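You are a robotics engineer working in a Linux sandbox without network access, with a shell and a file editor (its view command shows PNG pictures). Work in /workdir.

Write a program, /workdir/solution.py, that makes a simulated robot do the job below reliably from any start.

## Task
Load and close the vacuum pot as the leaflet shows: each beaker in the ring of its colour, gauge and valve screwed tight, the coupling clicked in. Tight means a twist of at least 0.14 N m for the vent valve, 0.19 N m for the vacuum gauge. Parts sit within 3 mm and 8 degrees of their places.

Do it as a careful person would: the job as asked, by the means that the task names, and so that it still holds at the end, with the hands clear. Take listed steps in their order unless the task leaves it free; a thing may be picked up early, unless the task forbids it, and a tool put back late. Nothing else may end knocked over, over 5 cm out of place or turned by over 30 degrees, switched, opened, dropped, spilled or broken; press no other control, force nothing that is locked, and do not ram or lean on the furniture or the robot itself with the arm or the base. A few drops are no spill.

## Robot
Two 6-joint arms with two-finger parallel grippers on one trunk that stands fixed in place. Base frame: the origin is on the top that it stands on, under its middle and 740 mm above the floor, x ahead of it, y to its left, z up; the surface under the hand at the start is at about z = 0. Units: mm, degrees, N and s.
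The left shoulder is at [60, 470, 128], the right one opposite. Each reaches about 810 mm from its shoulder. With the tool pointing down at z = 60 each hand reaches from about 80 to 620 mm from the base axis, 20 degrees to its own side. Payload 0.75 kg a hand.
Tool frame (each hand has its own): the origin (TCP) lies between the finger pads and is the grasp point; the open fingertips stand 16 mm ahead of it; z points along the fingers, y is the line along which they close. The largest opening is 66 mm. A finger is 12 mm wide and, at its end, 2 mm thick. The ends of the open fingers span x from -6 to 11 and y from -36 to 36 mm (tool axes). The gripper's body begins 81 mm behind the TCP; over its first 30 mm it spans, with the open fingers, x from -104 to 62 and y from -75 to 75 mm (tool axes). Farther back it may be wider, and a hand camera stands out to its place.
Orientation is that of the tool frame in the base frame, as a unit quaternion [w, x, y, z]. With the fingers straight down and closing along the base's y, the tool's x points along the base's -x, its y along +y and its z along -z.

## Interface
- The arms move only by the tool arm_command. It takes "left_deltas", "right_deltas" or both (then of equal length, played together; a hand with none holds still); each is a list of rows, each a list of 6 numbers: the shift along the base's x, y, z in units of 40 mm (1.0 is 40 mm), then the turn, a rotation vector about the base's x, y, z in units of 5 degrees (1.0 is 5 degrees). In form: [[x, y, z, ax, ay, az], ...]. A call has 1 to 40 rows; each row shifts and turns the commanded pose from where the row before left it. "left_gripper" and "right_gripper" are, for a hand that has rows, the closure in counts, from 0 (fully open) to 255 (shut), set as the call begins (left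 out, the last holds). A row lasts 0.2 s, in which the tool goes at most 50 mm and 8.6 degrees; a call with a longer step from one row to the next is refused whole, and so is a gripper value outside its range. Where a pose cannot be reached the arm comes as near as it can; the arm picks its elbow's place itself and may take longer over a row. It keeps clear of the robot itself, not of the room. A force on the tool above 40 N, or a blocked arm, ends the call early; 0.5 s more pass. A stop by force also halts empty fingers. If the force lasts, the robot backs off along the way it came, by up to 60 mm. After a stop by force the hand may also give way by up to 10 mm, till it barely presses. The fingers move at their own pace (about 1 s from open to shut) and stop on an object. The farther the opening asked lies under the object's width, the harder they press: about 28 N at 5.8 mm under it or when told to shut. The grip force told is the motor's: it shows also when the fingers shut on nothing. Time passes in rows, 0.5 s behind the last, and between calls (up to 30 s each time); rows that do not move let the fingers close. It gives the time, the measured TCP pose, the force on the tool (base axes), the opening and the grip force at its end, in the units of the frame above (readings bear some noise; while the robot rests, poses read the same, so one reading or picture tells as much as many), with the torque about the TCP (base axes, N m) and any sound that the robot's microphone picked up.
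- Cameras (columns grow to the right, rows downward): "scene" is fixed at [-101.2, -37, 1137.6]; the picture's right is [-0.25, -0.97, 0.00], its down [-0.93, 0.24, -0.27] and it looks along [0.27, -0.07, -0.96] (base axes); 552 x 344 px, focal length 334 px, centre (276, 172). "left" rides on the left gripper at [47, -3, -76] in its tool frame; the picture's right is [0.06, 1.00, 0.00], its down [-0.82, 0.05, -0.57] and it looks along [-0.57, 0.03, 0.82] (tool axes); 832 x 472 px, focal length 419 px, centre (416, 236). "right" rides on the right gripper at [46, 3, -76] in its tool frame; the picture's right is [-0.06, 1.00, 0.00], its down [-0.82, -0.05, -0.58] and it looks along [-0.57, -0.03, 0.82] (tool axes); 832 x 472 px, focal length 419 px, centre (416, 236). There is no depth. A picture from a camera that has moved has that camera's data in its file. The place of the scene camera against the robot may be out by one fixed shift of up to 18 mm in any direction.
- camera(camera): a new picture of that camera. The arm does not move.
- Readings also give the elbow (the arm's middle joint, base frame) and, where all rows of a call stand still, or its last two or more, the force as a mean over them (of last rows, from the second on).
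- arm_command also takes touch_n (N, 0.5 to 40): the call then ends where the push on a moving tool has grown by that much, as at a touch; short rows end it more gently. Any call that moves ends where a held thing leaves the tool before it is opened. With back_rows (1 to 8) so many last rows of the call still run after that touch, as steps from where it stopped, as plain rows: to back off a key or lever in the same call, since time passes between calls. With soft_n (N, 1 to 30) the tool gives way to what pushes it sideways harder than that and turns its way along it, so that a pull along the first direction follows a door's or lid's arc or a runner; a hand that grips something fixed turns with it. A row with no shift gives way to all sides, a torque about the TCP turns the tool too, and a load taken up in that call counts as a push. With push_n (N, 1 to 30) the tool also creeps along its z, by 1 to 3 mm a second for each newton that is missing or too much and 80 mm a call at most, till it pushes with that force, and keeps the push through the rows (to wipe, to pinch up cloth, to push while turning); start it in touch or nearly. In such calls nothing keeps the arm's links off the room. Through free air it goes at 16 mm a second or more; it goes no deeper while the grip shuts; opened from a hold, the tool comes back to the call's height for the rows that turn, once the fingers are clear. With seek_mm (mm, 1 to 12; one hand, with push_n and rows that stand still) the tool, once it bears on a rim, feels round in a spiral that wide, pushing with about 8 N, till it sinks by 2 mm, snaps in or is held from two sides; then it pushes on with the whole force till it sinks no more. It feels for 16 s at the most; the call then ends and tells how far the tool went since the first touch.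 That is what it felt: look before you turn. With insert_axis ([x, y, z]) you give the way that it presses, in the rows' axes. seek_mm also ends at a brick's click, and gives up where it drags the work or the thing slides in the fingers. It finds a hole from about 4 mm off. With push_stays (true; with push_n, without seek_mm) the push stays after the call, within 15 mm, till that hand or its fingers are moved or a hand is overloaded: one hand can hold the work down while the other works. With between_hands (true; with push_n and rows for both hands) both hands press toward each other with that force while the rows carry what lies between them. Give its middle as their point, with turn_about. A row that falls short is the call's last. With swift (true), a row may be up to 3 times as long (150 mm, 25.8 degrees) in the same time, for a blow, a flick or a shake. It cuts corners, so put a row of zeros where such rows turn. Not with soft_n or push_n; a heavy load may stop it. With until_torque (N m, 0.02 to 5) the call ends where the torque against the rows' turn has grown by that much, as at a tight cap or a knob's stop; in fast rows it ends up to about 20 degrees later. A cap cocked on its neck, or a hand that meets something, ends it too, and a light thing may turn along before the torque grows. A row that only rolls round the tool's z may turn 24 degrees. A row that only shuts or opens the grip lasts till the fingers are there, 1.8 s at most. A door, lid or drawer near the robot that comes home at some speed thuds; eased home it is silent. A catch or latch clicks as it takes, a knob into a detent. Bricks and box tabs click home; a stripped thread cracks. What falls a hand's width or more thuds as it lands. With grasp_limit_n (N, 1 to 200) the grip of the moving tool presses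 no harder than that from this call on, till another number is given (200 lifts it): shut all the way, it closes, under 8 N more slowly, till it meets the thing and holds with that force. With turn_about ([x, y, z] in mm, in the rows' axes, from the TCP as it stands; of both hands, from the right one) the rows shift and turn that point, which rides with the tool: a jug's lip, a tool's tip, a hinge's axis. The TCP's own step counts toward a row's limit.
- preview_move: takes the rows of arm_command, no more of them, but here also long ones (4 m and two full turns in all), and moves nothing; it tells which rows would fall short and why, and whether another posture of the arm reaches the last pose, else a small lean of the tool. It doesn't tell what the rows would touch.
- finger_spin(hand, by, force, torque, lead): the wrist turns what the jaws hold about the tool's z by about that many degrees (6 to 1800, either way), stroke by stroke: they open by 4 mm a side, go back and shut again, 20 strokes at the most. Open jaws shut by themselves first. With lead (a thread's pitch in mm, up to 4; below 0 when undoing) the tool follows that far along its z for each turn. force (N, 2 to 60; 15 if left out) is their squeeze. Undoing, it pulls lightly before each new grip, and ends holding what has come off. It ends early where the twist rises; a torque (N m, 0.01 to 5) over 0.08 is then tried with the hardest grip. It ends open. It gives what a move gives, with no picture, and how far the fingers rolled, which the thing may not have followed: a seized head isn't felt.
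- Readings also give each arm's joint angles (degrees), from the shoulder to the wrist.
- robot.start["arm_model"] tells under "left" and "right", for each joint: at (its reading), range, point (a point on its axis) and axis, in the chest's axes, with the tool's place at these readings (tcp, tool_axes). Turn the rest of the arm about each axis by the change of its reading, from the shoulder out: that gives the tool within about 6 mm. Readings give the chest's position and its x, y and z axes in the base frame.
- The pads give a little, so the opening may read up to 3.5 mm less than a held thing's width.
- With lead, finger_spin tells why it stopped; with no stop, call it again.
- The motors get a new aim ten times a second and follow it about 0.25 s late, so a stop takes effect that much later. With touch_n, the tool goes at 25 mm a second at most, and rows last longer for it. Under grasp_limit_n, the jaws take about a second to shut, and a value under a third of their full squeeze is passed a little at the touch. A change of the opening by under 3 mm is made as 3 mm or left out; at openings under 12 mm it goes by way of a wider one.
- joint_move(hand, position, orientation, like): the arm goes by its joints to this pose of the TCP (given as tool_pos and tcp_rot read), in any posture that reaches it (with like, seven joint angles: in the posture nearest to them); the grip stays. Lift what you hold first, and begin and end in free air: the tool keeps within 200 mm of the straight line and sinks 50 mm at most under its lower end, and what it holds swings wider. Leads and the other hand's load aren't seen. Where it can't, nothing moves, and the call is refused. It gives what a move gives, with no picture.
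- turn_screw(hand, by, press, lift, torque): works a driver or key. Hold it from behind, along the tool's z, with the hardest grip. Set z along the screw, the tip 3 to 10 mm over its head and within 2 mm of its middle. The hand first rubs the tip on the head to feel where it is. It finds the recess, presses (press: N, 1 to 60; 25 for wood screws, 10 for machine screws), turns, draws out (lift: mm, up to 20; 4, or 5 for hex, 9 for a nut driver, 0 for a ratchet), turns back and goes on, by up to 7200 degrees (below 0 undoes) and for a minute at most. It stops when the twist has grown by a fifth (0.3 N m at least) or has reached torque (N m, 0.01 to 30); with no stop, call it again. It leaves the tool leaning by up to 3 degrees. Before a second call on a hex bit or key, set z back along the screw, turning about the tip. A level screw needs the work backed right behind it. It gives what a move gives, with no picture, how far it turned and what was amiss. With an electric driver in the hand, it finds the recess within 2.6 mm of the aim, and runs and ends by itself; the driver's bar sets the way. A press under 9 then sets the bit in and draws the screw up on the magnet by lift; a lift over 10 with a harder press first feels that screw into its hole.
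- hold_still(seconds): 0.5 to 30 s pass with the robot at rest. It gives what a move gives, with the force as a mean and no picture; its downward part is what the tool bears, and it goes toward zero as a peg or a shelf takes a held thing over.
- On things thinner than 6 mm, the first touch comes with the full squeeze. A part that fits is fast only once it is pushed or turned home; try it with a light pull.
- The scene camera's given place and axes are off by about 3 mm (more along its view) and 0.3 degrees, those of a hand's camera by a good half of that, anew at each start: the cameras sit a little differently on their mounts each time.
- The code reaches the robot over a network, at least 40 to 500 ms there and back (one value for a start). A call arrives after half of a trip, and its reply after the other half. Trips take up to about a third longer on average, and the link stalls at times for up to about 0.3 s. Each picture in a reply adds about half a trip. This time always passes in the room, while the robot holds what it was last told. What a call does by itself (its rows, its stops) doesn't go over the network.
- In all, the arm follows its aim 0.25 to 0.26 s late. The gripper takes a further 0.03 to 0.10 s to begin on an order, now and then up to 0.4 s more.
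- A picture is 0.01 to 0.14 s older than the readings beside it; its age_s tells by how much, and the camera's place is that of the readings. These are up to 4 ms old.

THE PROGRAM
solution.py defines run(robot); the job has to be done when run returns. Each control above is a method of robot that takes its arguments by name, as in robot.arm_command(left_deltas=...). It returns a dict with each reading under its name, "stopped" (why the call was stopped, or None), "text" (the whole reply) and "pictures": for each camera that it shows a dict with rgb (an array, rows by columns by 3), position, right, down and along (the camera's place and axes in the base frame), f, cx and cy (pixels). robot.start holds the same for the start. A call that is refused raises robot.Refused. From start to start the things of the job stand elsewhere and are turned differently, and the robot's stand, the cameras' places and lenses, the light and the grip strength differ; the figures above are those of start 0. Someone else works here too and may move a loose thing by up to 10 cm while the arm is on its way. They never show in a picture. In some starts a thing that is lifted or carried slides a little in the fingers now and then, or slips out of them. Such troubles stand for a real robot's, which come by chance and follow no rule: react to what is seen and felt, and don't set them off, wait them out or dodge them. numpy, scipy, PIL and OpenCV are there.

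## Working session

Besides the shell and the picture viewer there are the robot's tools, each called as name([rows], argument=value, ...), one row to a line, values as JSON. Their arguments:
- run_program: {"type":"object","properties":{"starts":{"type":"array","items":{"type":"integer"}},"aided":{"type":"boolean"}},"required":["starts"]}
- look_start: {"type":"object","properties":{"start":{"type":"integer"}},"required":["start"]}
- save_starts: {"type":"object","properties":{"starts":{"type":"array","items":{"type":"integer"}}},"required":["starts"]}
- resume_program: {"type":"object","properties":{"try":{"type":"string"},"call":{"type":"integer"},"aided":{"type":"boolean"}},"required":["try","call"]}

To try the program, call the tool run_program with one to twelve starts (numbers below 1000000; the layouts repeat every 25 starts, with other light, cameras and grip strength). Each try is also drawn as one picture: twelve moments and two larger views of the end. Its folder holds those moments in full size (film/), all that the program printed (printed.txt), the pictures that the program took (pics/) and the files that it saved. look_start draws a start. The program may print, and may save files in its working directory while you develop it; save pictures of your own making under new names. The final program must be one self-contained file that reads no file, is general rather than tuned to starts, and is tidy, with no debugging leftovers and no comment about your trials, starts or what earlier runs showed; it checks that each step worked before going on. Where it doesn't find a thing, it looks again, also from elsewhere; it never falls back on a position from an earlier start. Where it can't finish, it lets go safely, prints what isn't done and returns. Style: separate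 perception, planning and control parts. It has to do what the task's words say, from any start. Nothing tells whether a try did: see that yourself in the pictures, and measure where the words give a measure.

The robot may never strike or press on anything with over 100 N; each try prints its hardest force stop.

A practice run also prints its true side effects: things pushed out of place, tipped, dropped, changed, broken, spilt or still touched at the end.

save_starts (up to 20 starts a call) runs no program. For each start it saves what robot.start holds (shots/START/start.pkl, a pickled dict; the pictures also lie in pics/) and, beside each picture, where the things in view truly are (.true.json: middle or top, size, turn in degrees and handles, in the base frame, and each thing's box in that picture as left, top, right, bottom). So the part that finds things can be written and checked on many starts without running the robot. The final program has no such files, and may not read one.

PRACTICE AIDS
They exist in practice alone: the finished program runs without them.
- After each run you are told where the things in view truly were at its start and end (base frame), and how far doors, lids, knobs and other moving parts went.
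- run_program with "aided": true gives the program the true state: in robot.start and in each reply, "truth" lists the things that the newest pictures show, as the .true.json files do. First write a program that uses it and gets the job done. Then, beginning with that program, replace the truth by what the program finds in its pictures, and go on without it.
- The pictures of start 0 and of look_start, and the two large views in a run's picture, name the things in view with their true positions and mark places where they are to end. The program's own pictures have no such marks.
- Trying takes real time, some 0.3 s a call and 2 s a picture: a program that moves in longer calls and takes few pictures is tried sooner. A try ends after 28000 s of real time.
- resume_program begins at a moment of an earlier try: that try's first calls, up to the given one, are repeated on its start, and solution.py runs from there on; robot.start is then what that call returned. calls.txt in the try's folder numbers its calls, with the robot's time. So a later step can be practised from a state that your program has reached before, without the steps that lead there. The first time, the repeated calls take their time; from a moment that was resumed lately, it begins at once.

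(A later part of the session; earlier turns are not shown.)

```bash
cd /workdir && cat src/20_perception.py; cat dev/wrap.py; cat dev/build.py; cat dev/tr.sh; cat dev/ed.py
```

```text
# --------------------------------------------------------------------------------------
# Perception: pictures
# --------------------------------------------------------------------------------------

# Log ratios red/green and blue/green, log brightness against the picture's bright parts; then their spreads.
COLOURS = {
    "red": ((1.05, 0.04, -0.7), (0.7, 0.2, 1.1)),
    "orange": ((0.72, -0.44, -0.5), (0.22, 0.22, 0.8)),
    "blue": ((-0.4, 0.4, -0.7), (0.3, 0.24, 1.0)),
    "teal": ((-0.22, 0.0, -0.5), (0.16, 0.14, 0.7)),
    "brass": ((0.27, -0.95, -0.7), (0.2, 0.45, 1.2)),
    "white": ((0.0, -0.02, 0.3), (0.14, 0.14, 0.35)),
    "black": ((0.03, -0.03, -1.2), (0.2, 0.2, 0.8)),
}

# A finger as its own camera sees it: x, y beyond half the opening, and z in the tool frame.
FINGER = np.array([[-26, 6, -57], [-1.5, 0, 16], [8.5, 0, 16], [20, 21, -35.5], [28, 23, -47], [28, 70, -47],
                   [-26, 110, -57]], float)


def camera_pose(shot):
    """The camera's pose as the readings give it."""
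    left, _, right = np.linalg.svd(np.array([shot["right"], shot["down"], shot["along"]]).T)
    return pose(shot["position"], left @ right)


def sample(image, pixels):
    """An image's values at a two-dimensional array of places."""
    return cv2.remap(image, pixels.astype(np.float32), None, cv2.INTER_LINEAR)


class Picture:
    """A hand camera's picture, with the maps that models are matched against."""

    FULL_SCALE = 30000

    def __init__(self, shot, calibration, opening):
        self.calibration = calibration
        self.reading = camera_pose(shot)
        self.focal = float(shot["f"])
        self.centre = np.array([shot["cx"], shot["cy"]], np.float32) - 0.5
        self.rgb = np.asarray(shot["rgb"], np.uint8)
        smooth = cv2.GaussianBlur(np.sqrt(self.rgb.astype(np.float32) + 8), (0, 0), 0.7)
        self.slope_x = cv2.Sobel(smooth, cv2.CV_32F, 1, 0, scale=1 / 8)
        self.slope_y = cv2.Sobel(smooth, cv2.CV_32F, 0, 1, scale=1 / 8)
        self.clear = self._clear_of_fingers(opening)
        strength = np.sqrt((self.slope_x ** 2 + self.slope_y ** 2).sum(axis=2))
        self.grain = max(0.02, float(np.median(strength[self.clear > 0])))
        self._maps = {}

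    @property
    def camera(self):
        return self.calibration.camera(self.reading)

    def _clear_of_fingers(self, opening):
        clear = np.ones(self.rgb.shape[:2], np.uint8)
        for sign in (1, -1):
            outline = apply(inverse(self.calibration.mount), (FINGER + [0, opening / 2, 0]) * [1, sign, 1])
            cv2.fillPoly(clear, [np.round(self.project(outline)).astype(np.int32)], 0)
        clear = cv2.erode(clear, cv2.getStructuringElement(cv2.MORPH_ELLIPSE, (17, 17)))
        return np.pad(clear[3:-3, 3:-3], 3).astype(np.float32)

    def project(self, points):
        """Pixels of points in the camera's frame."""
        return self.centre + self.focal * points[..., :2] / np.maximum(points[..., 2:], 1e-3)

    def normals(self, points, tangents):
        """Unit normals, in the picture, of edges in the camera's frame."""
        along = tangents[..., :2] * points[..., 2:] - points[..., :2] * tangents[..., 2:]
        along = along / (np.hypot(along[..., :1], along[..., 1:]) + 1e-9)
        return np.concatenate([along[..., 1:], -along[..., :1]], axis=-1)

    def shows(self, points):
        return sample(self.clear, self.project(points)[None])[0] > 0.99

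    def tones(self):
        """Each pixel's colour in the terms of COLOURS."""
        red, green, blue = cv2.split(np.log(cv2.GaussianBlur(self.rgb.astype(np.float32), (0, 0), 0.8) + 6))
        bright = (red + green + blue) / 3
        return red - green, blue - green, bright - np.float32(np.percentile(bright[::3, ::3][self.clear[::3, ::3] > 0], 75))

    def _field(self, kind):
        if kind == "edges":
            xx, yy, xy = (np.einsum("ijk,ijk->ij", *pair) for pair in (
                (self.slope_x, self.slope_x), (self.slope_y, self.slope_y), (self.slope_x, self.slope_y)))
            return np.dstack([xx - yy, 2 * xy]) * (self.clear / (xx + yy + (4 * self.grain) ** 2))[..., None]
        misfits = (np.square((tone - middle) / spread) for tone, middle, spread in zip(self.tones(), *COLOURS[kind]))
        return self.clear * np.exp(-0.5 * sum(map(np.square, misfits)))

    def measure(self, kind, blur, points):
        """How much of a colour or, for "edges", of an edge with its doubled angle shows at the points.

        The maps are kept as whole numbers and, the more they are blurred, at ever lower resolution.
        """
        zoom = min(1.0, 1.1 / blur)
        if kind not in self._maps:
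            self._maps[kind] = (self._field(kind) * self.FULL_SCALE).astype(np.int16)
        if (kind, blur) not in self._maps:
            self._maps[kind, blur] = cv2.resize(cv2.GaussianBlur(self._maps[kind], (0, 0), blur), None, fx=zoom, fy=zoom)
        return sample(self._maps[kind, blur], (self.project(points) + 0.5) * zoom - 0.5) / np.float32(self.FULL_SCALE)

    def edges_near(self, pixels, normals, window):
        """For each model point, the offset along its normal of the likeliest edge, and a weight."""
        steps = np.arange(-window - 0.5, window + 0.75, 0.5)
        places = pixels[:, None] + steps[:, None] * normals[:, None]
        slope_x, slope_y = sample(self.slope_x, places), sample(self.slope_y, places)
        normal_x, normal_y = normals[:, 0, None, None], normals[:, 1, None, None]
        across = np.linalg.norm(slope_x * normal_x + slope_y * normal_y, axis=2)
        along = np.linalg.norm(slope_x * normal_y - slope_y * normal_x, axis=2)
        before, middle, after = across[:, :-2], across[:, 1:-1], across[:, 2:]
        peaks = (middle >= before) & (middle > after) & (middle > 1.7 * along[:, 1:-1]) & (middle > 2 * self.grain)
        peaks = peaks * middle / (middle + 4 * self.grain) * (sample(self.clear, places[:, 1:-1]) > 0.99)
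        best = np.arange(len(pixels)), np.argmax(peaks * np.exp(-1.5 * (steps[1:-1] / window) ** 2), axis=1)
        bend = np.minimum(before[best] - 2 * middle[best] + after[best], -1e-6)
        return steps[1:-1][best[1]] + np.clip(0.25 * (before[best] - after[best]) / bend, -0.5, 0.5), peaks[best]


# --------------------------------------------------------------------------------------
# Perception: what the things look like
# --------------------------------------------------------------------------------------

def circle(radius, z, x=0.0, y=0.0):
    """Points and tangents of a level circle."""
    angles = np.linspace(0, 2 * np.pi, int(np.clip(3 * radius, 24, 150)), endpoint=False)
    outward = np.c_[np.cos(angles), np.sin(angles), 0 * angles]
    return [x, y, z] + radius * outward, np.cross([0, 0, 1], outward)


def line(start, end):
    start, span = np.array(start, float), np.subtract(end, start)
    count = int(np.clip(np.linalg.norm(span) / 2, 6, 40))
    return start + np.linspace(0.1, 0.9, count)[:, None] * span, np.tile(span / np.linalg.norm(span), (count, 1))


def lines(*corners):
    return [line(start, end) for start, end in zip(corners, corners[1:])]


class Shape:
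    """A thing's edges, colours and bulk in its own frame, whose origin is the middle of its foot.

    patches: (colour, points); walls: cones (foot radius, foot z, top radius, top z) round the z axis, which
    show as outlines; solids: tubes (x, y, inner radius, outer radius, foot z, top z), which hide what is behind.
    """

    def __init__(self, edges, patches=(), walls=(), solids=(), keyed=False):
        self.edges, self.patches, self.walls, self.solids, self.keyed = edges, patches, walls, solids, keyed
        points = np.vstack([points for points, _ in edges])
        self.radius = float(np.hypot(points[:, 0], points[:, 1]).max())
        self.height = float(points[:, 2].max())
        self.size = len(points)
        self.sketch = [np.vstack([part[np.linspace(0, len(part), int(1.8 * len(part) ** 0.5), False, dtype=int)]
                                  for part in parts]) for parts in zip(*edges)]

    def outline(self, eye):
        """Points, tangents and edge numbers of all that may show as an edge from `eye`."""
        edges = list(self.edges)
        for foot_radius, foot_z, top_radius, top_z in self.walls:
            level = foot_radius + (top_radius - foot_radius) * (eye[2] - foot_z) / (top_z - foot_z)
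            spread = np.degrees(np.arccos(np.clip(level / max(np.hypot(eye[0], eye[1]), 1e-6), -1, 1)))
            for sign in (1, -1):
                outward = direction(bearing(eye) + sign * spread)
                edges.append(line(foot_radius * outward + [0, 0, foot_z], top_radius * outward + [0, 0, top_z]))
        numbers = np.concatenate([np.full(len(points), number) for number, (points, _) in enumerate(edges)])
        return np.vstack([points for points, _ in edges]), np.vstack([tangents for _, tangents in edges]), numbers

    def hides(self, points, eye):
        """Which of the points lie behind this shape's bulk."""
        hidden = np.zeros(len(points), bool)
        rays = eye - points
        rise = np.where(np.abs(rays[:, 2]) < 1e-6, 1e-6, rays[:, 2])
        for x, y, inner, outer, foot, top in self.solids:
            enter, leave = np.clip(np.sort([(foot + 0.3 - points[:, 2]) / rise, (top - 0.3 - points[:, 2]) / rise], 0), 0, 1)
            start, run = points[:, :2] - [x, y], rays[:, :2]
            nearest = np.clip(-(start * run).sum(axis=1) / ((run ** 2).sum(axis=1) + 1e-9), enter, leave)
            first, closest, last = (np.linalg.norm(start + part[:, None] * run, axis=1) for part in (enter, nearest, leave))
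            hidden |= (leave > enter) & (closest < outer - 0.2) & (np.maximum(first, last) > inner + 0.2)
        return hidden


BOARD_TOP = 8.0
SEATS = [("red", (30.4, 30.4)), ("white", (-30.4, 30.4)), ("grey", (30.4, -30.4)), ("red", (-30.4, -30.4))]
PORT_SPACING = 60.0

POT = Shape(
    [circle(78.7, 74), circle(80.3, 73.5), circle(92.5, 69), circle(78.0, 8.6),
     *lines((78, -3.9, 45.6), (69.1, -3.9, 45.6), (69.1, 3.9, 45.6), (78, 3.9, 45.6)),
     *(line((x, y, 10), (x, y, 45)) for x in (69.1, 78) for y in (-3.9, 3.9))],
    solids=[(0, 0, 78.7, 80.3, 0, 74), (0, 0, 80, 92.5, 66, 69), (73.3, 0, 0, 4, 8, 45.6)], keyed=True)
CARRIER = Shape(
    [circle(75.2, 4), circle(7, 58), *(circle(radius, 16, *seat) for _, seat in SEATS for radius in (17.7, 21.5)),
     *lines((75, -5.4, 4), (67.1, -5.4, 4), (67.1, 5.4, 4), (75, 5.4, 4))],
    patches=[("teal", circle(70, 4)[0][::5]),
             *((colour, circle(19.6, 16, *seat)[0][::4]) for colour, seat in SEATS if colour != "grey")],
    walls=[(7.5, 4, 7.5, 57)],
    solids=[(0, 0, 0, 75.2, 0, 4), (0, 0, 0, 7, 4, 58), *((*seat, 17.7, 21.5, 4, 16) for _, seat in SEATS)], keyed=True)
BEAKER_EDGES = [circle(19.6, 52), circle(17.6, 52), circle(17.5, 40.4)]
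RESIN = np.vstack([circle(radius, 40.4)[0] for radius in (5, 10, 14)])
BEAKER_SOLIDS = [(0, 0, 0, 17, 0, 40.4)]
PLAIN_BEAKER = Shape(BEAKER_EDGES, solids=BEAKER_SOLIDS)
RED_BEAKER = Shape(BEAKER_EDGES, [("red", circle(12, 40.4)[0])], solids=BEAKER_SOLIDS)
RING = Shape([circle(radius, z) for radius in (92, 82) for z in (11.7, 1.3)], [("orange", circle(87, 12)[0][::2])],
             solids=[(0, 0, 82, 92, 0, 12)])
LID = Shape(
    [circle(92.9, 23.9), circle(92.9, 13.6),
     *lines(*((10.9 * x, 73.6 * y, 44) for x, y in ((1, -1), (1, 1), (-1, 1), (-1, -1), (1, -1)))),
     *(circle(radius, 44, 0, y) for y in (PORT_SPACING, -PORT_SPACING) for radius in (9.65, 5.3)),
     circle(9.65, 44), circle(7.3, 44)],
    patches=[("red", circle(7.6, 44, 0, PORT_SPACING)[0][::2]), ("blue", circle(7.6, 44, 0, -PORT_SPACING)[0][::2])],
    solids=[(0, y, 0, 11, 24, 44) for y in range(-63, 64, 9)], keyed=True)
GAUGE = Shape([circle(20.05, 42.3), circle(23.05, 41), circle(23, 22)],
              [("white", circle(12, 42.3)[0]), ("black", circle(21.7, 41.4)[0][::2])],
              walls=[(23, 22, 23, 41)], solids=[(0, 0, 0, 22.8, 22, 41)])
VALVE = Shape([circle(12.3, 42), circle(12.3, 24.7), circle(3.65, 42)],
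              [("red", circle(8.5, 42)[0]), ("brass", circle(1.5, 42.5)[0][::4])],
              walls=[(12.8, 26, 12.8, 40)], solids=[(0, 0, 0, 12.3, 24.5, 42)])
COUPLING = Shape([circle(3.9, 52), circle(4.75, 35.4), circle(8.8, 33.5), circle(8.7, 14.5)],
                 [("blue", circle(7, 33.7)[0]), ("brass", circle(2, 52)[0][::3])],
                 walls=[(4.55, 35, 4.55, 49), (8.75, 14.5, 8.75, 33.5)],
                 solids=[(0, 0, 0, 4.4, 35, 52), (0, 0, 0, 8.7, 14.5, 33.7)])


# ---- development wrapper ----
import pickle,time,base64,traceback,zlib
np.set_printoptions(suppress=True,linewidth=220,precision=1)
TN={'pot':'vacuum pot','carrier':'beaker carrier','lid':'acrylic lid','sealing ring':'sealing ring','red beaker':'red resin beaker','white beaker':'white resin beaker','grey beaker':'grey resin beaker','vacuum gauge':'vacuum gauge','vent valve':'vent valve','hose coupling':'hose coupling'}
class Rec:
    def __init__(s,robot):
        s.r=robot; s.start=robot.start; s.Refused=robot.Refused; s.clock=0; s.n=s.n0=0; s.truth=[]; s.f=open('trace.txt','w'); s.g=open('log.pk','wb'); s.t0=time.time()
    def say(s,*a): print('%d %.0f'%(s.n,s.clock),*a,file=s.f,flush=True)
    def __getattr__(s,n):
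        def f(**k):
            if s.n-s.n0>LIMIT: raise SystemError('call limit')
            rep=getattr(s.r,n)(**k); s.n+=1; s.clock=rep.get('clock',s.clock)
            if n=='camera': s.truth=rep.get('truth') or []; s.shot=rep['pictures'][k['camera']]
            x=[l for l in rep.get('text','').split('\n') if not l.startswith(('left','right','chest','clock')) and l]
            if n!='camera' and n!='preview_move' and (x or rep.get('stopped')): s.say('   reply',n,x,rep.get('stopped'))
            return rep
        return f
def state_of(job):
    return dict(cal={s:(a.calibration.mount,a.calibration.errors.copy(),a.bias.copy(),a.load,a.joints.copy(),a.opening,a.aim.copy(),a.calibration.mount_readings) for s,a in job.arms.items()},cov=job.scene.covariance.astype(np.float32),
      things=[(t.place,t.holder.side if t.holder else job.scene.things.index(t.base) if t.base else None,t.known) for t in job.scene.things],parts=[(p.placed,p.fastened,getattr(p,'turned',0) or 1e-6*p.engaged,(p.arm and p.arm.side,p.picked_at)) for p in job.parts])
def restore(job,st):
    for s,a in job.arms.items(): a.calibration.mount,a.calibration.errors,a.bias,a.load=st['cal'][s][:4]; a.calibration.mount_readings=(st['cal'][s]+(1,))[7]
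    job.scene.covariance=st['cov'].astype(float)
    for t,(p,h,k) in zip(job.scene.things,st['things']): t.place,t.holder,t.base,t.known=p,job.arms.get(h),job.scene.things[h] if isinstance(h,int) else None,k
    for p,(a,b,c,h) in zip(job.parts,st['parts']):
        p.placed,p.fastened,p.turned,p.engaged=a,b,c,c>0
        if isinstance(h,tuple): p.arm,p.picked_at=job.arms.get(h[0]),h[1]
        elif h is not None: p.arm,p.picked_at=job.arms['left' if h[1,3]>0 else 'right'],tool_pose(h[:3,3]+[0,0,p.grip_height],90)
def instrument(R):
    def true(t):
        c=[x for x in R.truth if x['name']==TN[t.name]]
        if not c: return ''
        c=min(c,key=lambda x:np.hypot(*(np.array(x['centre'][:2])-t.position[:2])))
        m=apply(t.pose,[0,0,(c['foot_top_z'][1]-c['foot_top_z'][0])/2])
        return 'TRUE-est %s y%.0f t%d z%d'%(np.array(c['centre'])-m,wrap(c['yaw']+90-yaw_of(t.pose)) if t.shape.keyed else 0,c['tilt'],c['foot_top_z'][0])
    def hook(cls,name,after=None,before=None):
        old=getattr(cls,name)
        def new(self,*a,**k):
            if before: before(self,*a,**k)
            r=old(self,*a,**k)
            if after: after(self,r,*a,**k)
            return r
        setattr(cls,name,new)
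    def observe(S,t,p):
        si=S.sight(t,p); su=S.fuse(t,si) if si else -1
        R.say('  obs',t.name,'H' if t.holder else '',p.calibration.side[0],'#%d'%p.n,'sup %.2f n%d s%.0f'%(si.support,si.count,su) if si else 'NONE',t.position,'tilt %.1f'%tilt_of(t.pose),true(t))
        return si is not None and su<S.GATE
    Scene.observe=observe
    def snapped(arm,p):
        job=R.job; p.n=R.n; sh=dict(R.shot); sh['rgb']=cv2.imencode('.png',np.asarray(sh['rgb'],np.uint8),[cv2.IMWRITE_PNG_COMPRESSION,1])[1]
        pickle.dump((R.n,arm.side,sh,R.truth,state_of(job)),R.g); R.g.flush()
    hook(Arm,'snap',snapped)
    def st(A): return '%s %s h%.0f f%s tw%.2f w%.1f'%(A.side[0],A.tool[:3,3],heading_of(A.tool),A.force.round(),A.twist,A.opening)
    hook(Arm,'move',lambda A,r,g,*a,**k:R.say(' move',st(A),'e',-pose_error(A.tool,g)[:3]))
    hook(Arm,'settle',lambda A,r,g,s,point=(0,0,0),*a,**k:R.say(' settle',st(A),'e',-pose_error(A.tool,g,point)))
    for n in ('sink','roll','press','grip','back_off'): hook(Arm,n,lambda A,r,*a,n=n,**k:R.say(' '+n,np.round(a,1),st(A)))
    for n in ('pick','set_down','insert','screw_in','click_in','inspect','recover','line_up'):
        hook(Job,n,before=lambda J,p,*a,n=n,**k:R.say(n.upper(),p.thing.name,'real %.0f'%(time.time()-R.t0),a[1:] if n=='line_up' else ''))
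    hook(Job,'find_again',before=lambda J,t:R.say('FIND',t.name),after=lambda J,r,t:R.say('FOUND',t.name,t.position,true(t)))
    def save(J,p,tag='fit'): pickle.dump(state_of(J),open('state_%d.pkl'%R.n,'wb')); R.say('CHECKPOINT',R.n,tag,p.thing.name)
    hook(Job,'fit',before=save)
    for n in ('insert','set_down','screw_in','click_in'): hook(Job,n,before=lambda J,p,*a,n=n:save(J,p,n))
    hook(Job,'inspect',lambda J,r,p,a:R.say('PLACED',p.thing.name,'%.1f %.1f'%p.misplacement()))
    hook(Job,'survey',lambda J,r:[R.say('  found',t.name,t.position,'%.1f'%yaw_of(t.pose)) for t in J.scene.things])
    jf=open('joints.txt','w'); play=Arm._play
    def played(A,aims,*a,**k):
        import sys as _s
        q=A.joints.copy(); t=A.tool[:3,3]; mid=A._lag(q)[0]; play(A,aims,*a,**k); f=_s._getframe(1); nm=f.f_code.co_name
        if nm=='_follow': nm=f.f_back.f_code.co_name
        F=lambda v:' '.join('%5.2f'%x for x in v)
        print(R.n,A.side[0],nm[:6].ljust(6),'| ask',F(A.aim-q-mid),'| dq',F(A.joints-q),'| dx',F(A.tool[:3,3]-t),'| q',F(A.joints),'| b',F(A.bias[:5]),'| t %.2f'%R.clock,'| lag',F(A.aim-A.joints),'| load %.2f'%A.load,file=jf,flush=True)
    Arm._play=played
    old=Setback.__init__
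    def init(e,m): old(e,m); R.say('SETBACK',m)
    Setback.__init__=init
real_run=run
def run(robot):
    global Job
    R=Rec(robot); instrument(R)
    try:
        if RESUME:
            st=pickle.loads(zlib.decompress(base64.b64decode(RESUME))); R.n=R.n0=st['n']
            robot.start['pictures']={s:dict(position=[0,0,0],right=[1,0,0],down=[0,1,0],along=[0,0,1]) for s in SIDES}
            job=Job(R); restore(job,st); job.survey=lambda:None
            fit=job.fit; job.fit=lambda p:None if p.placed or (STOP and job.parts.index(p)>=STOP) else fit(p)
        else: job=Job(R)
        R.job=job; Job=lambda r:job; real_run(R)
    except Exception:
        R.say(traceback.format_exc()); print(traceback.format_exc()[-300:])
    R.say('END real %.0f cpu %.0f'%(time.time()-R.t0,time.process_time()))
import sys,glob,pickle,zlib,base64
src=''.join(open(f).read() for f in sorted(glob.glob('/workdir/src/*.py')))
if sys.argv[1]=='dev':
    res=None; stop=0
    if len(sys.argv)>2:
        st=pickle.load(open(glob.glob('/workdir/runs/%s*/state_%s.pkl'%(sys.argv[2],sys.argv[3]))[0],'rb')); st['n']=int(sys.argv[3]); res=base64.b64encode(zlib.compress(pickle.dumps(st))).decode()
        stop=int(sys.argv[4]) if len(sys.argv)>4 else 0
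    src+=open('/workdir/dev/wrap.py').read()+'RESUME=%r\nSTOP=%d\nLIMIT=%s\n'%(res,stop,__import__('os').environ.get('LIMIT',1800))
if __import__('os').environ.get('EXP'): src+=open('/workdir/dev/'+__import__('os').environ['EXP']).read()
compile(src,'s','exec'); open('/workdir/solution.py','w').write(src)
#!/bin/bash
# tr.sh RUNGLOB : compact trace
cat /workdir/runs/$1*/trace.txt | sed 's/  */ /g; s/\[ /[/g; s/ \]/]/g; s/\. / /g; s/\.\]/]/g; s/-0\.\([0-9]\)/-.\1/g; s/ 0\.\([0-9]\)/ .\1/g; s/TRUE-est/T/; s/ beaker//'
def edit(f,*pairs):
    f='/workdir/'+f; s=open(f).read()
    for a,b in zip(pairs[::2],pairs[1::2]):
        if isinstance(a,tuple):
            i=s.index(a[0]); j=s.index(a[1],i+1) if a[1] else len(s); s=s[:i]+b+s[j:]
        else:
            assert s.count(a)==1,(s.count(a),a); s=s.replace(a,b)
    open(f,'w').write(s)
```

```bash
cd /workdir && ls runs | tail -12; ls runs/044_start121; dev/tr.sh 044_start121 | grep -E "^[0-9]+ [0-9]+ (PICK|SET_DOWN|INSERT|SCREW|CLICK|INSPECT|SETBACK|PLACED|FIND|FOUND|END)" | cut -c1-120
```

```text
042_start113
043_start114
043_start115
043_start116
043_start117
044_start118
044_start119
044_start120
044_start121
045_start118
046_start118
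047_start118
calls.txt
film
film.png
joints.txt
log.pk
pics
printed.txt
solution.py
state_132.pkl
state_152.pkl
state_182.pkl
state_222.pkl
state_258.pkl
state_275.pkl
state_306.pkl
state_322.pkl
state_359.pkl
state_378.pkl
state_436.pkl
state_457.pkl
state_498.pkl
state_516.pkl
state_56.pkl
state_606.pkl
state_677.pkl
state_695.pkl
state_728.pkl
state_76.pkl
state_805.pkl
state_823.pkl
state_860.pkl
state_867.pkl
state_884.pkl
state_891.pkl
state_909.pkl
state_916.pkl
state_933.pkl
trace.txt
59 113 PICK carrier real 103 
76 132 SET_DOWN carrier real 114 
128 180 INSPECT carrier real 162 
132 183 PLACED carrier 1.1 .1
134 189 PICK red real 168 
152 209 SET_DOWN red real 182 
179 237 INSPECT red real 206 
182 240 PLACED red 1.1 .0
182 240 PICK white real 209 
192 252 SETBACK the white is not where it was
194 254 FIND white
207 274 FOUND white [192.7 -291.9 8.3] T [-2.7 -4.1 -.3] y0 t0 z8
207 274 PICK white real 229 
222 294 SET_DOWN white real 240 
255 332 INSPECT white real 270 
258 335 PLACED white 1.2 .0
258 335 PICK grey real 273 
275 356 SET_DOWN grey real 284 
303 386 INSPECT grey real 309 
306 389 PLACED grey .5 .0
306 389 PICK red real 311 
322 410 SET_DOWN red real 326 
356 444 INSPECT red real 356 
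359 447 PLACED red 1.4 .0
362 454 PICK sealing ring real 362 
378 473 SET_DOWN sealing ring real 374 
432 522 INSPECT sealing ring real 423 
436 525 PLACED sealing ring .9 .0
440 534 PICK lid real 431 
457 552 SET_DOWN lid real 444 
494 586 INSPECT lid real 485 
498 588 PLACED lid .5 .4
500 593 PICK vacuum gauge real 491 
516 611 INSERT vacuum gauge real 506 
606 697 SCREW_IN vacuum gauge real 604 
674 781 INSPECT vacuum gauge real 698 
677 784 PLACED vacuum gauge 2.4 .0
677 784 PICK vent valve real 701 
695 806 INSERT vent valve real 716 
728 842 SCREW_IN vent valve real 755 
802 933 INSPECT vent valve real 863 
805 936 PLACED vent valve 1.3 .0
805 936 PICK hose coupling real 866 
823 958 INSERT hose coupling real 883 
860 996 CLICK_IN hose coupling real 940 
865 1000 SETBACK the hose coupling sticks in the mouth of its port
867 1002 INSERT hose coupling real 952 
884 1015 CLICK_IN hose coupling real 979 
889 1020 SETBACK the hose coupling sticks in the mouth of its port
891 1022 INSERT hose coupling real 991 
909 1036 CLICK_IN hose coupling real 1018 
914 1040 SETBACK the hose coupling sticks in the mouth of its port
916 1042 INSERT hose coupling real 1031 
933 1055 CLICK_IN hose coupling real 1054 
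958 1082 INSPECT hose coupling real 1101 
961 1084 PLACED hose coupling .4 .0
963 1088 END real 1107 cpu 55
```

```bash
cd /workdir && cat dev/off.py; cat dev/j.py; ls dev
```

```text
import pickle,glob,sys,time,os
src=''.join(open(f).read() for f in sorted(glob.glob('/workdir/src/*.py')))
open('/tmp/sol.py','w').write(src); sys.path.insert(0,'/tmp')
exec(compile(src,'/tmp/sol.py','exec'))
np.set_printoptions(suppress=True,linewidth=220,precision=2)
def mkcal(s,m):
    c=Calibration(s); c.mount=m; return c
def load_survey(d):
    log=pickle.load(open(d+'/log.pkl','rb')); st=log[0][2]
    cal={s:mkcal(s,inverse(forward(s,read_joints(st,s))[0])@camera_pose(st['pictures'][s])) for s in SIDES}
    pics=[];last=st
    for n,k,r in log:
        if 'left_tool_pos' in r: last=r
        if n=='camera' and k['camera']!='scene':
            s=k['camera']; p=Picture(r['pictures'][s],cal[s],last[s+'_gripper_width']); p.truth=r.get('truth'); p.last=last; pics.append(p)
    return cal,pics,log
def overlay(p,items,sc=1):
    im=cv2.resize(p.rgb.astype(np.uint8),None,fx=sc,fy=sc,interpolation=cv2.INTER_CUBIC)
    for u,col in items:
        for a,b in (u+.5)*sc-.5:
            if abs(a)<9000 and abs(b)<9000: cv2.circle(im,(int(a*16),int(b*16)),10,col,-1,cv2.LINE_AA,4)
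    return im
def mosaic(ims,cols,sc=1,f='/workdir/pics/v.png',rot=True):
    ims=[cv2.resize(np.ascontiguousarray(i[::-1,::-1]) if rot else i,None,fx=sc,fy=sc,interpolation=cv2.INTER_AREA) for i in ims]
    while len(ims)%cols: ims.append(np.zeros_like(ims[0]))
    cv2.imwrite(f,np.vstack([np.hstack(ims[i:i+cols]) for i in range(0,len(ims),cols)])[:,:,::-1])
DIRS=['/workdir/runs/030_start0']+sorted(glob.glob('/workdir/runs/031_*'))
TN={'pot':'vacuum pot','carrier':'beaker carrier','lid':'acrylic lid','ring':'sealing ring','red1':'red resin beaker','red2':'red resin beaker','pl1':'white resin beaker|grey resin beaker','pl2':'white resin beaker|grey resin beaker','gauge':'vacuum gauge','valve':'vent valve','coupling':'hose coupling'}
def make_things(): return {n:Thing(n,s,z) for n,s,z in (('pot',POT,0),('carrier',CARRIER,8),('lid',LID,8),('ring',RING,8),('red1',RED_BEAKER,8),('red2',RED_BEAKER,8),('gauge',GAUGE,15),('valve',VALVE,15),('coupling',COUPLING,11),('pl1',PLAIN_BEAKER,8),('pl2',PLAIN_BEAKER,8))}
def truth_of(log):
    T={}
    for n,k,r in log:
        if n=='camera':
            for nm in set(t['name'] for t in r['truth']):
                ts=[t for t in r['truth'] if t['name']==nm]
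                if len(ts)>=len(T.get(nm,[])): T[nm]=ts
    return T
def compare(T,tr):
    A=[];B=[];Y=[];N=[]
    for n,t in T.items():
        if not t.known: continue
        c=min((x for nm in TN[n].split('|') for x in tr[nm]),key=lambda x:np.hypot(*(np.array(x['centre'][:2])-t.position[:2]))); A.append(t.position[:2]);B.append(c['centre'][:2]);N.append(n);Y.append(wrap(yaw_of(t.pose)-c['yaw']-90) if t.shape.keyed else np.nan)
    A=np.array(A)@[1,1j];B=np.array(B)@[1,1j]; w=np.ones(len(A))
    for i in range(5):
        a,b=np.average(A,weights=w),np.average(B,weights=w); r=np.sum(w*(B-b)*np.conj(A-a)); r/=abs(r); e=(A-a)*r+b-B; w=1/(1+abs(e)**2)
    return {n:(x,y+np.degrees(np.angle(r))) for n,x,y in zip(N,e,Y)}
def load_est(d):
    cal,pics,log=load_survey(d); T=make_things(); S=Scene(cal.values(),T.values()); e,pl,C=pickle.load(open(d+'/est.pkl','rb')); S.covariance=C
    for s in SIDES: cal[s].errors[:]=e[s]
    for n,t in T.items(): t.place=pl[n]; t.known=True
    return cal,pics,log,T,S
def crop(S,t,p,size=300,margin=1.25,draw=True,seen=None):
    seen=t.seen_from(p) if seen is None else seen; pts,tg,num=t.shape.outline(inverse(seen)[:3,3]); h=S.hidden(t,seen,pts,p); u=p.project(apply(seen,pts[~h] if (~h).any() else pts))
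    ua=p.project(apply(seen,np.vstack([pts,[0,0,0]]))); c=(ua.min(0)+ua.max(0))/2; r=max((ua.max(0)-ua.min(0)).max()/2*margin,20); k=size/2/r
    M=np.array([[k,0,size/2-k*c[0]],[0,k,size/2-k*c[1]]]); im=cv2.warpAffine(p.rgb,M,(size,size),flags=cv2.INTER_CUBIC); im=np.clip(im*230/max(np.percentile(im,99),60),0,255).astype(np.uint8)
    if draw:
        for a,b in u*k+M[:,2]: cv2.circle(im,(int(a*16),int(b*16)),12,(0,255,0),-1,cv2.LINE_AA,4)
    return im
def load12(run):
    st=pickle.load(open('/workdir/shots/12/start.pkl','rb')); log=pickle.load(open(glob.glob('/workdir/runs/%03d_*'%run)[0]+'/log.pkl','rb'))
    cal={s:mkcal(s,inverse(forward(s,read_joints(st,s))[0])@camera_pose(st['pictures'][s])) for s in SIDES}
    pics=[];last=log[0][2]
    for i,(n,k,r) in enumerate(log):
        if 'left_tool_pos' in r: last=r
        if n=='camera' and k['camera']!='scene' and 'left_tool_pos' in last:
            s=k['camera']; p=Picture(r['pictures'][s],cal[s],last[s+'_gripper_width']); p.truth=r.get('truth'); p.last=last; p.i=i; pics.append(p)
    return cal,pics,log
CAL12={'right':[.25,.23,-.47,-1.02,-1.04,-.78,-5.08,1.74,-.79,-.06,-.21,1.08,1.61,-.75,.07,-.15,-.03],'left':[-.55,-.1,-.06,1.94,1.97,1.33,6.34,2.51,.84,.03,.13,1.02,.62,-.48,-.13,-.02,-.02]}
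def scene12(run):
    cal,pics,log=load12(run); T=make_things(); S=Scene(cal.values(),T.values())
    for s in SIDES: cal[s].errors[:]=CAL12[s]; S.forget(cal[s],np.diag((Calibration.SPREAD*0.1)**2))
    return cal,pics,log,T,S
def resid(si,names=None):
    num,res,q,scale,u,n=si.detail; out=[]
    for k in np.unique(num):
        m=(num==k)&(q>0); out.append('%d:%d/%d %+.2f~%.2f'%(k,m.sum(),(num==k).sum(),np.median(res[m]/scale[m]) if m.any() else 0,np.std(res[m]/scale[m]) if m.any() else 0))
    return ' '.join(out)
NAMES=['pot','carrier','red beaker','white beaker','grey beaker','red beaker 2','ring','lid','gauge','valve','coupling']
class FakeArm:
    def __init__(s,c,j): s.calibration=c; s.joints=j; s.side=c.side
    @property
    def tool(s): return s.calibration.tool(s.joints)
def load_log(run):
    f=open(glob.glob('/workdir/runs/%s*/log.pk'%run)[0],'rb'); L={}
    while 1:
        try: r=pickle.load(f); L[r[0]]=r
        except EOFError: return L
def moment(rec):
    n,side,sh,truth,st=rec; arms={}
    for s in SIDES:
        c=mkcal(s,st['cal'][s][0]); c.errors=st['cal'][s][1].copy(); arms[s]=FakeArm(c,st['cal'][s][4])
    T={n:Thing(n,sp,z) for n,sp,z in zip(NAMES,(POT,CARRIER,RED_BEAKER,PLAIN_BEAKER,PLAIN_BEAKER,RED_BEAKER,RING,LID,GAUGE,VALVE,COUPLING),(0,8,8,8,8,8,8,8,15,15,11))}
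    S=Scene([a.calibration for a in arms.values()],T.values()); S.covariance=st['cov'].astype(float); S.truth=truth; S.arms=arms
    for t,(p,h,k) in zip(T.values(),st['things']): t.place,t.holder,t.base,t.known=p,arms.get(h),S.things[h] if isinstance(h,int) else None,k
    sh=dict(sh); sh['rgb']=cv2.imdecode(sh['rgb'],1)
    return S,T,Picture(sh,arms[side].calibration,st['cal'][side][5])
def draw(S,ts,p):
    it=[]
    for t in ts:
        se=t.seen_from(p); pts,_,_=t.shape.outline(inverse(se)[:3,3]); P=apply(se,pts); ok=~S.hidden(t,se,pts,p)&(P[:,2]>10); sh=p.shows(P)
        it+=[(p.project(P[ok&sh]),(0,255,0)),(p.project(P[ok&~sh]),(0,90,255))]
    return overlay(p,it)
import sys; sys.argv,A=sys.argv[:1],sys.argv[1:]
exec(open('/workdir/dev/lag.py').read().split("if __name__")[0])
F=lambda v:' '.join(('%5.2f'%x).replace('0.',' .').replace('- .',' -.') if abs(x)>=0.045 else '    .' for x in v)
for r in rows([A[0]]):
    if any(int(a)<=r['n']<=int(b) for a,b in zip(A[1::2],A[2::2])): print(r['n'],r['nm'].ljust(6),F(r['ask'][:5]),'|',F(r['dq'][:5]),'|',F(r['dx']),'|',F(r['b']))
an1.py
an10.py
an11.py
an12.py
an13.py
an14.py
an15.py
an16.py
an2.py
an3.py
an4.py
an5.py
an6.py
an7.py
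an8.py
an9.py
ba.py
base.py
bias.py
build.py
ctl.py
dims.pkl
dims.py
e1.py
e10.py
e11.py
e12.py
e13.py
e14.py
e15.py
e16.py
e17.py
e18.py
e19.py
e2.py
e20.py
e21.py
e3.py
e4.py
e5.py
e6.py
e7.py
e8.py
e9.py
ed.py
j.py
kin.py
lag.py
lg.py
mask_left.npy
mask_right.npy
mos.py
off.py
plot.py
poses12.pkl
pp.sh
sv.py
tools.py
tr.sh
vis.py
wrap.py
x1.py
x2.py
```

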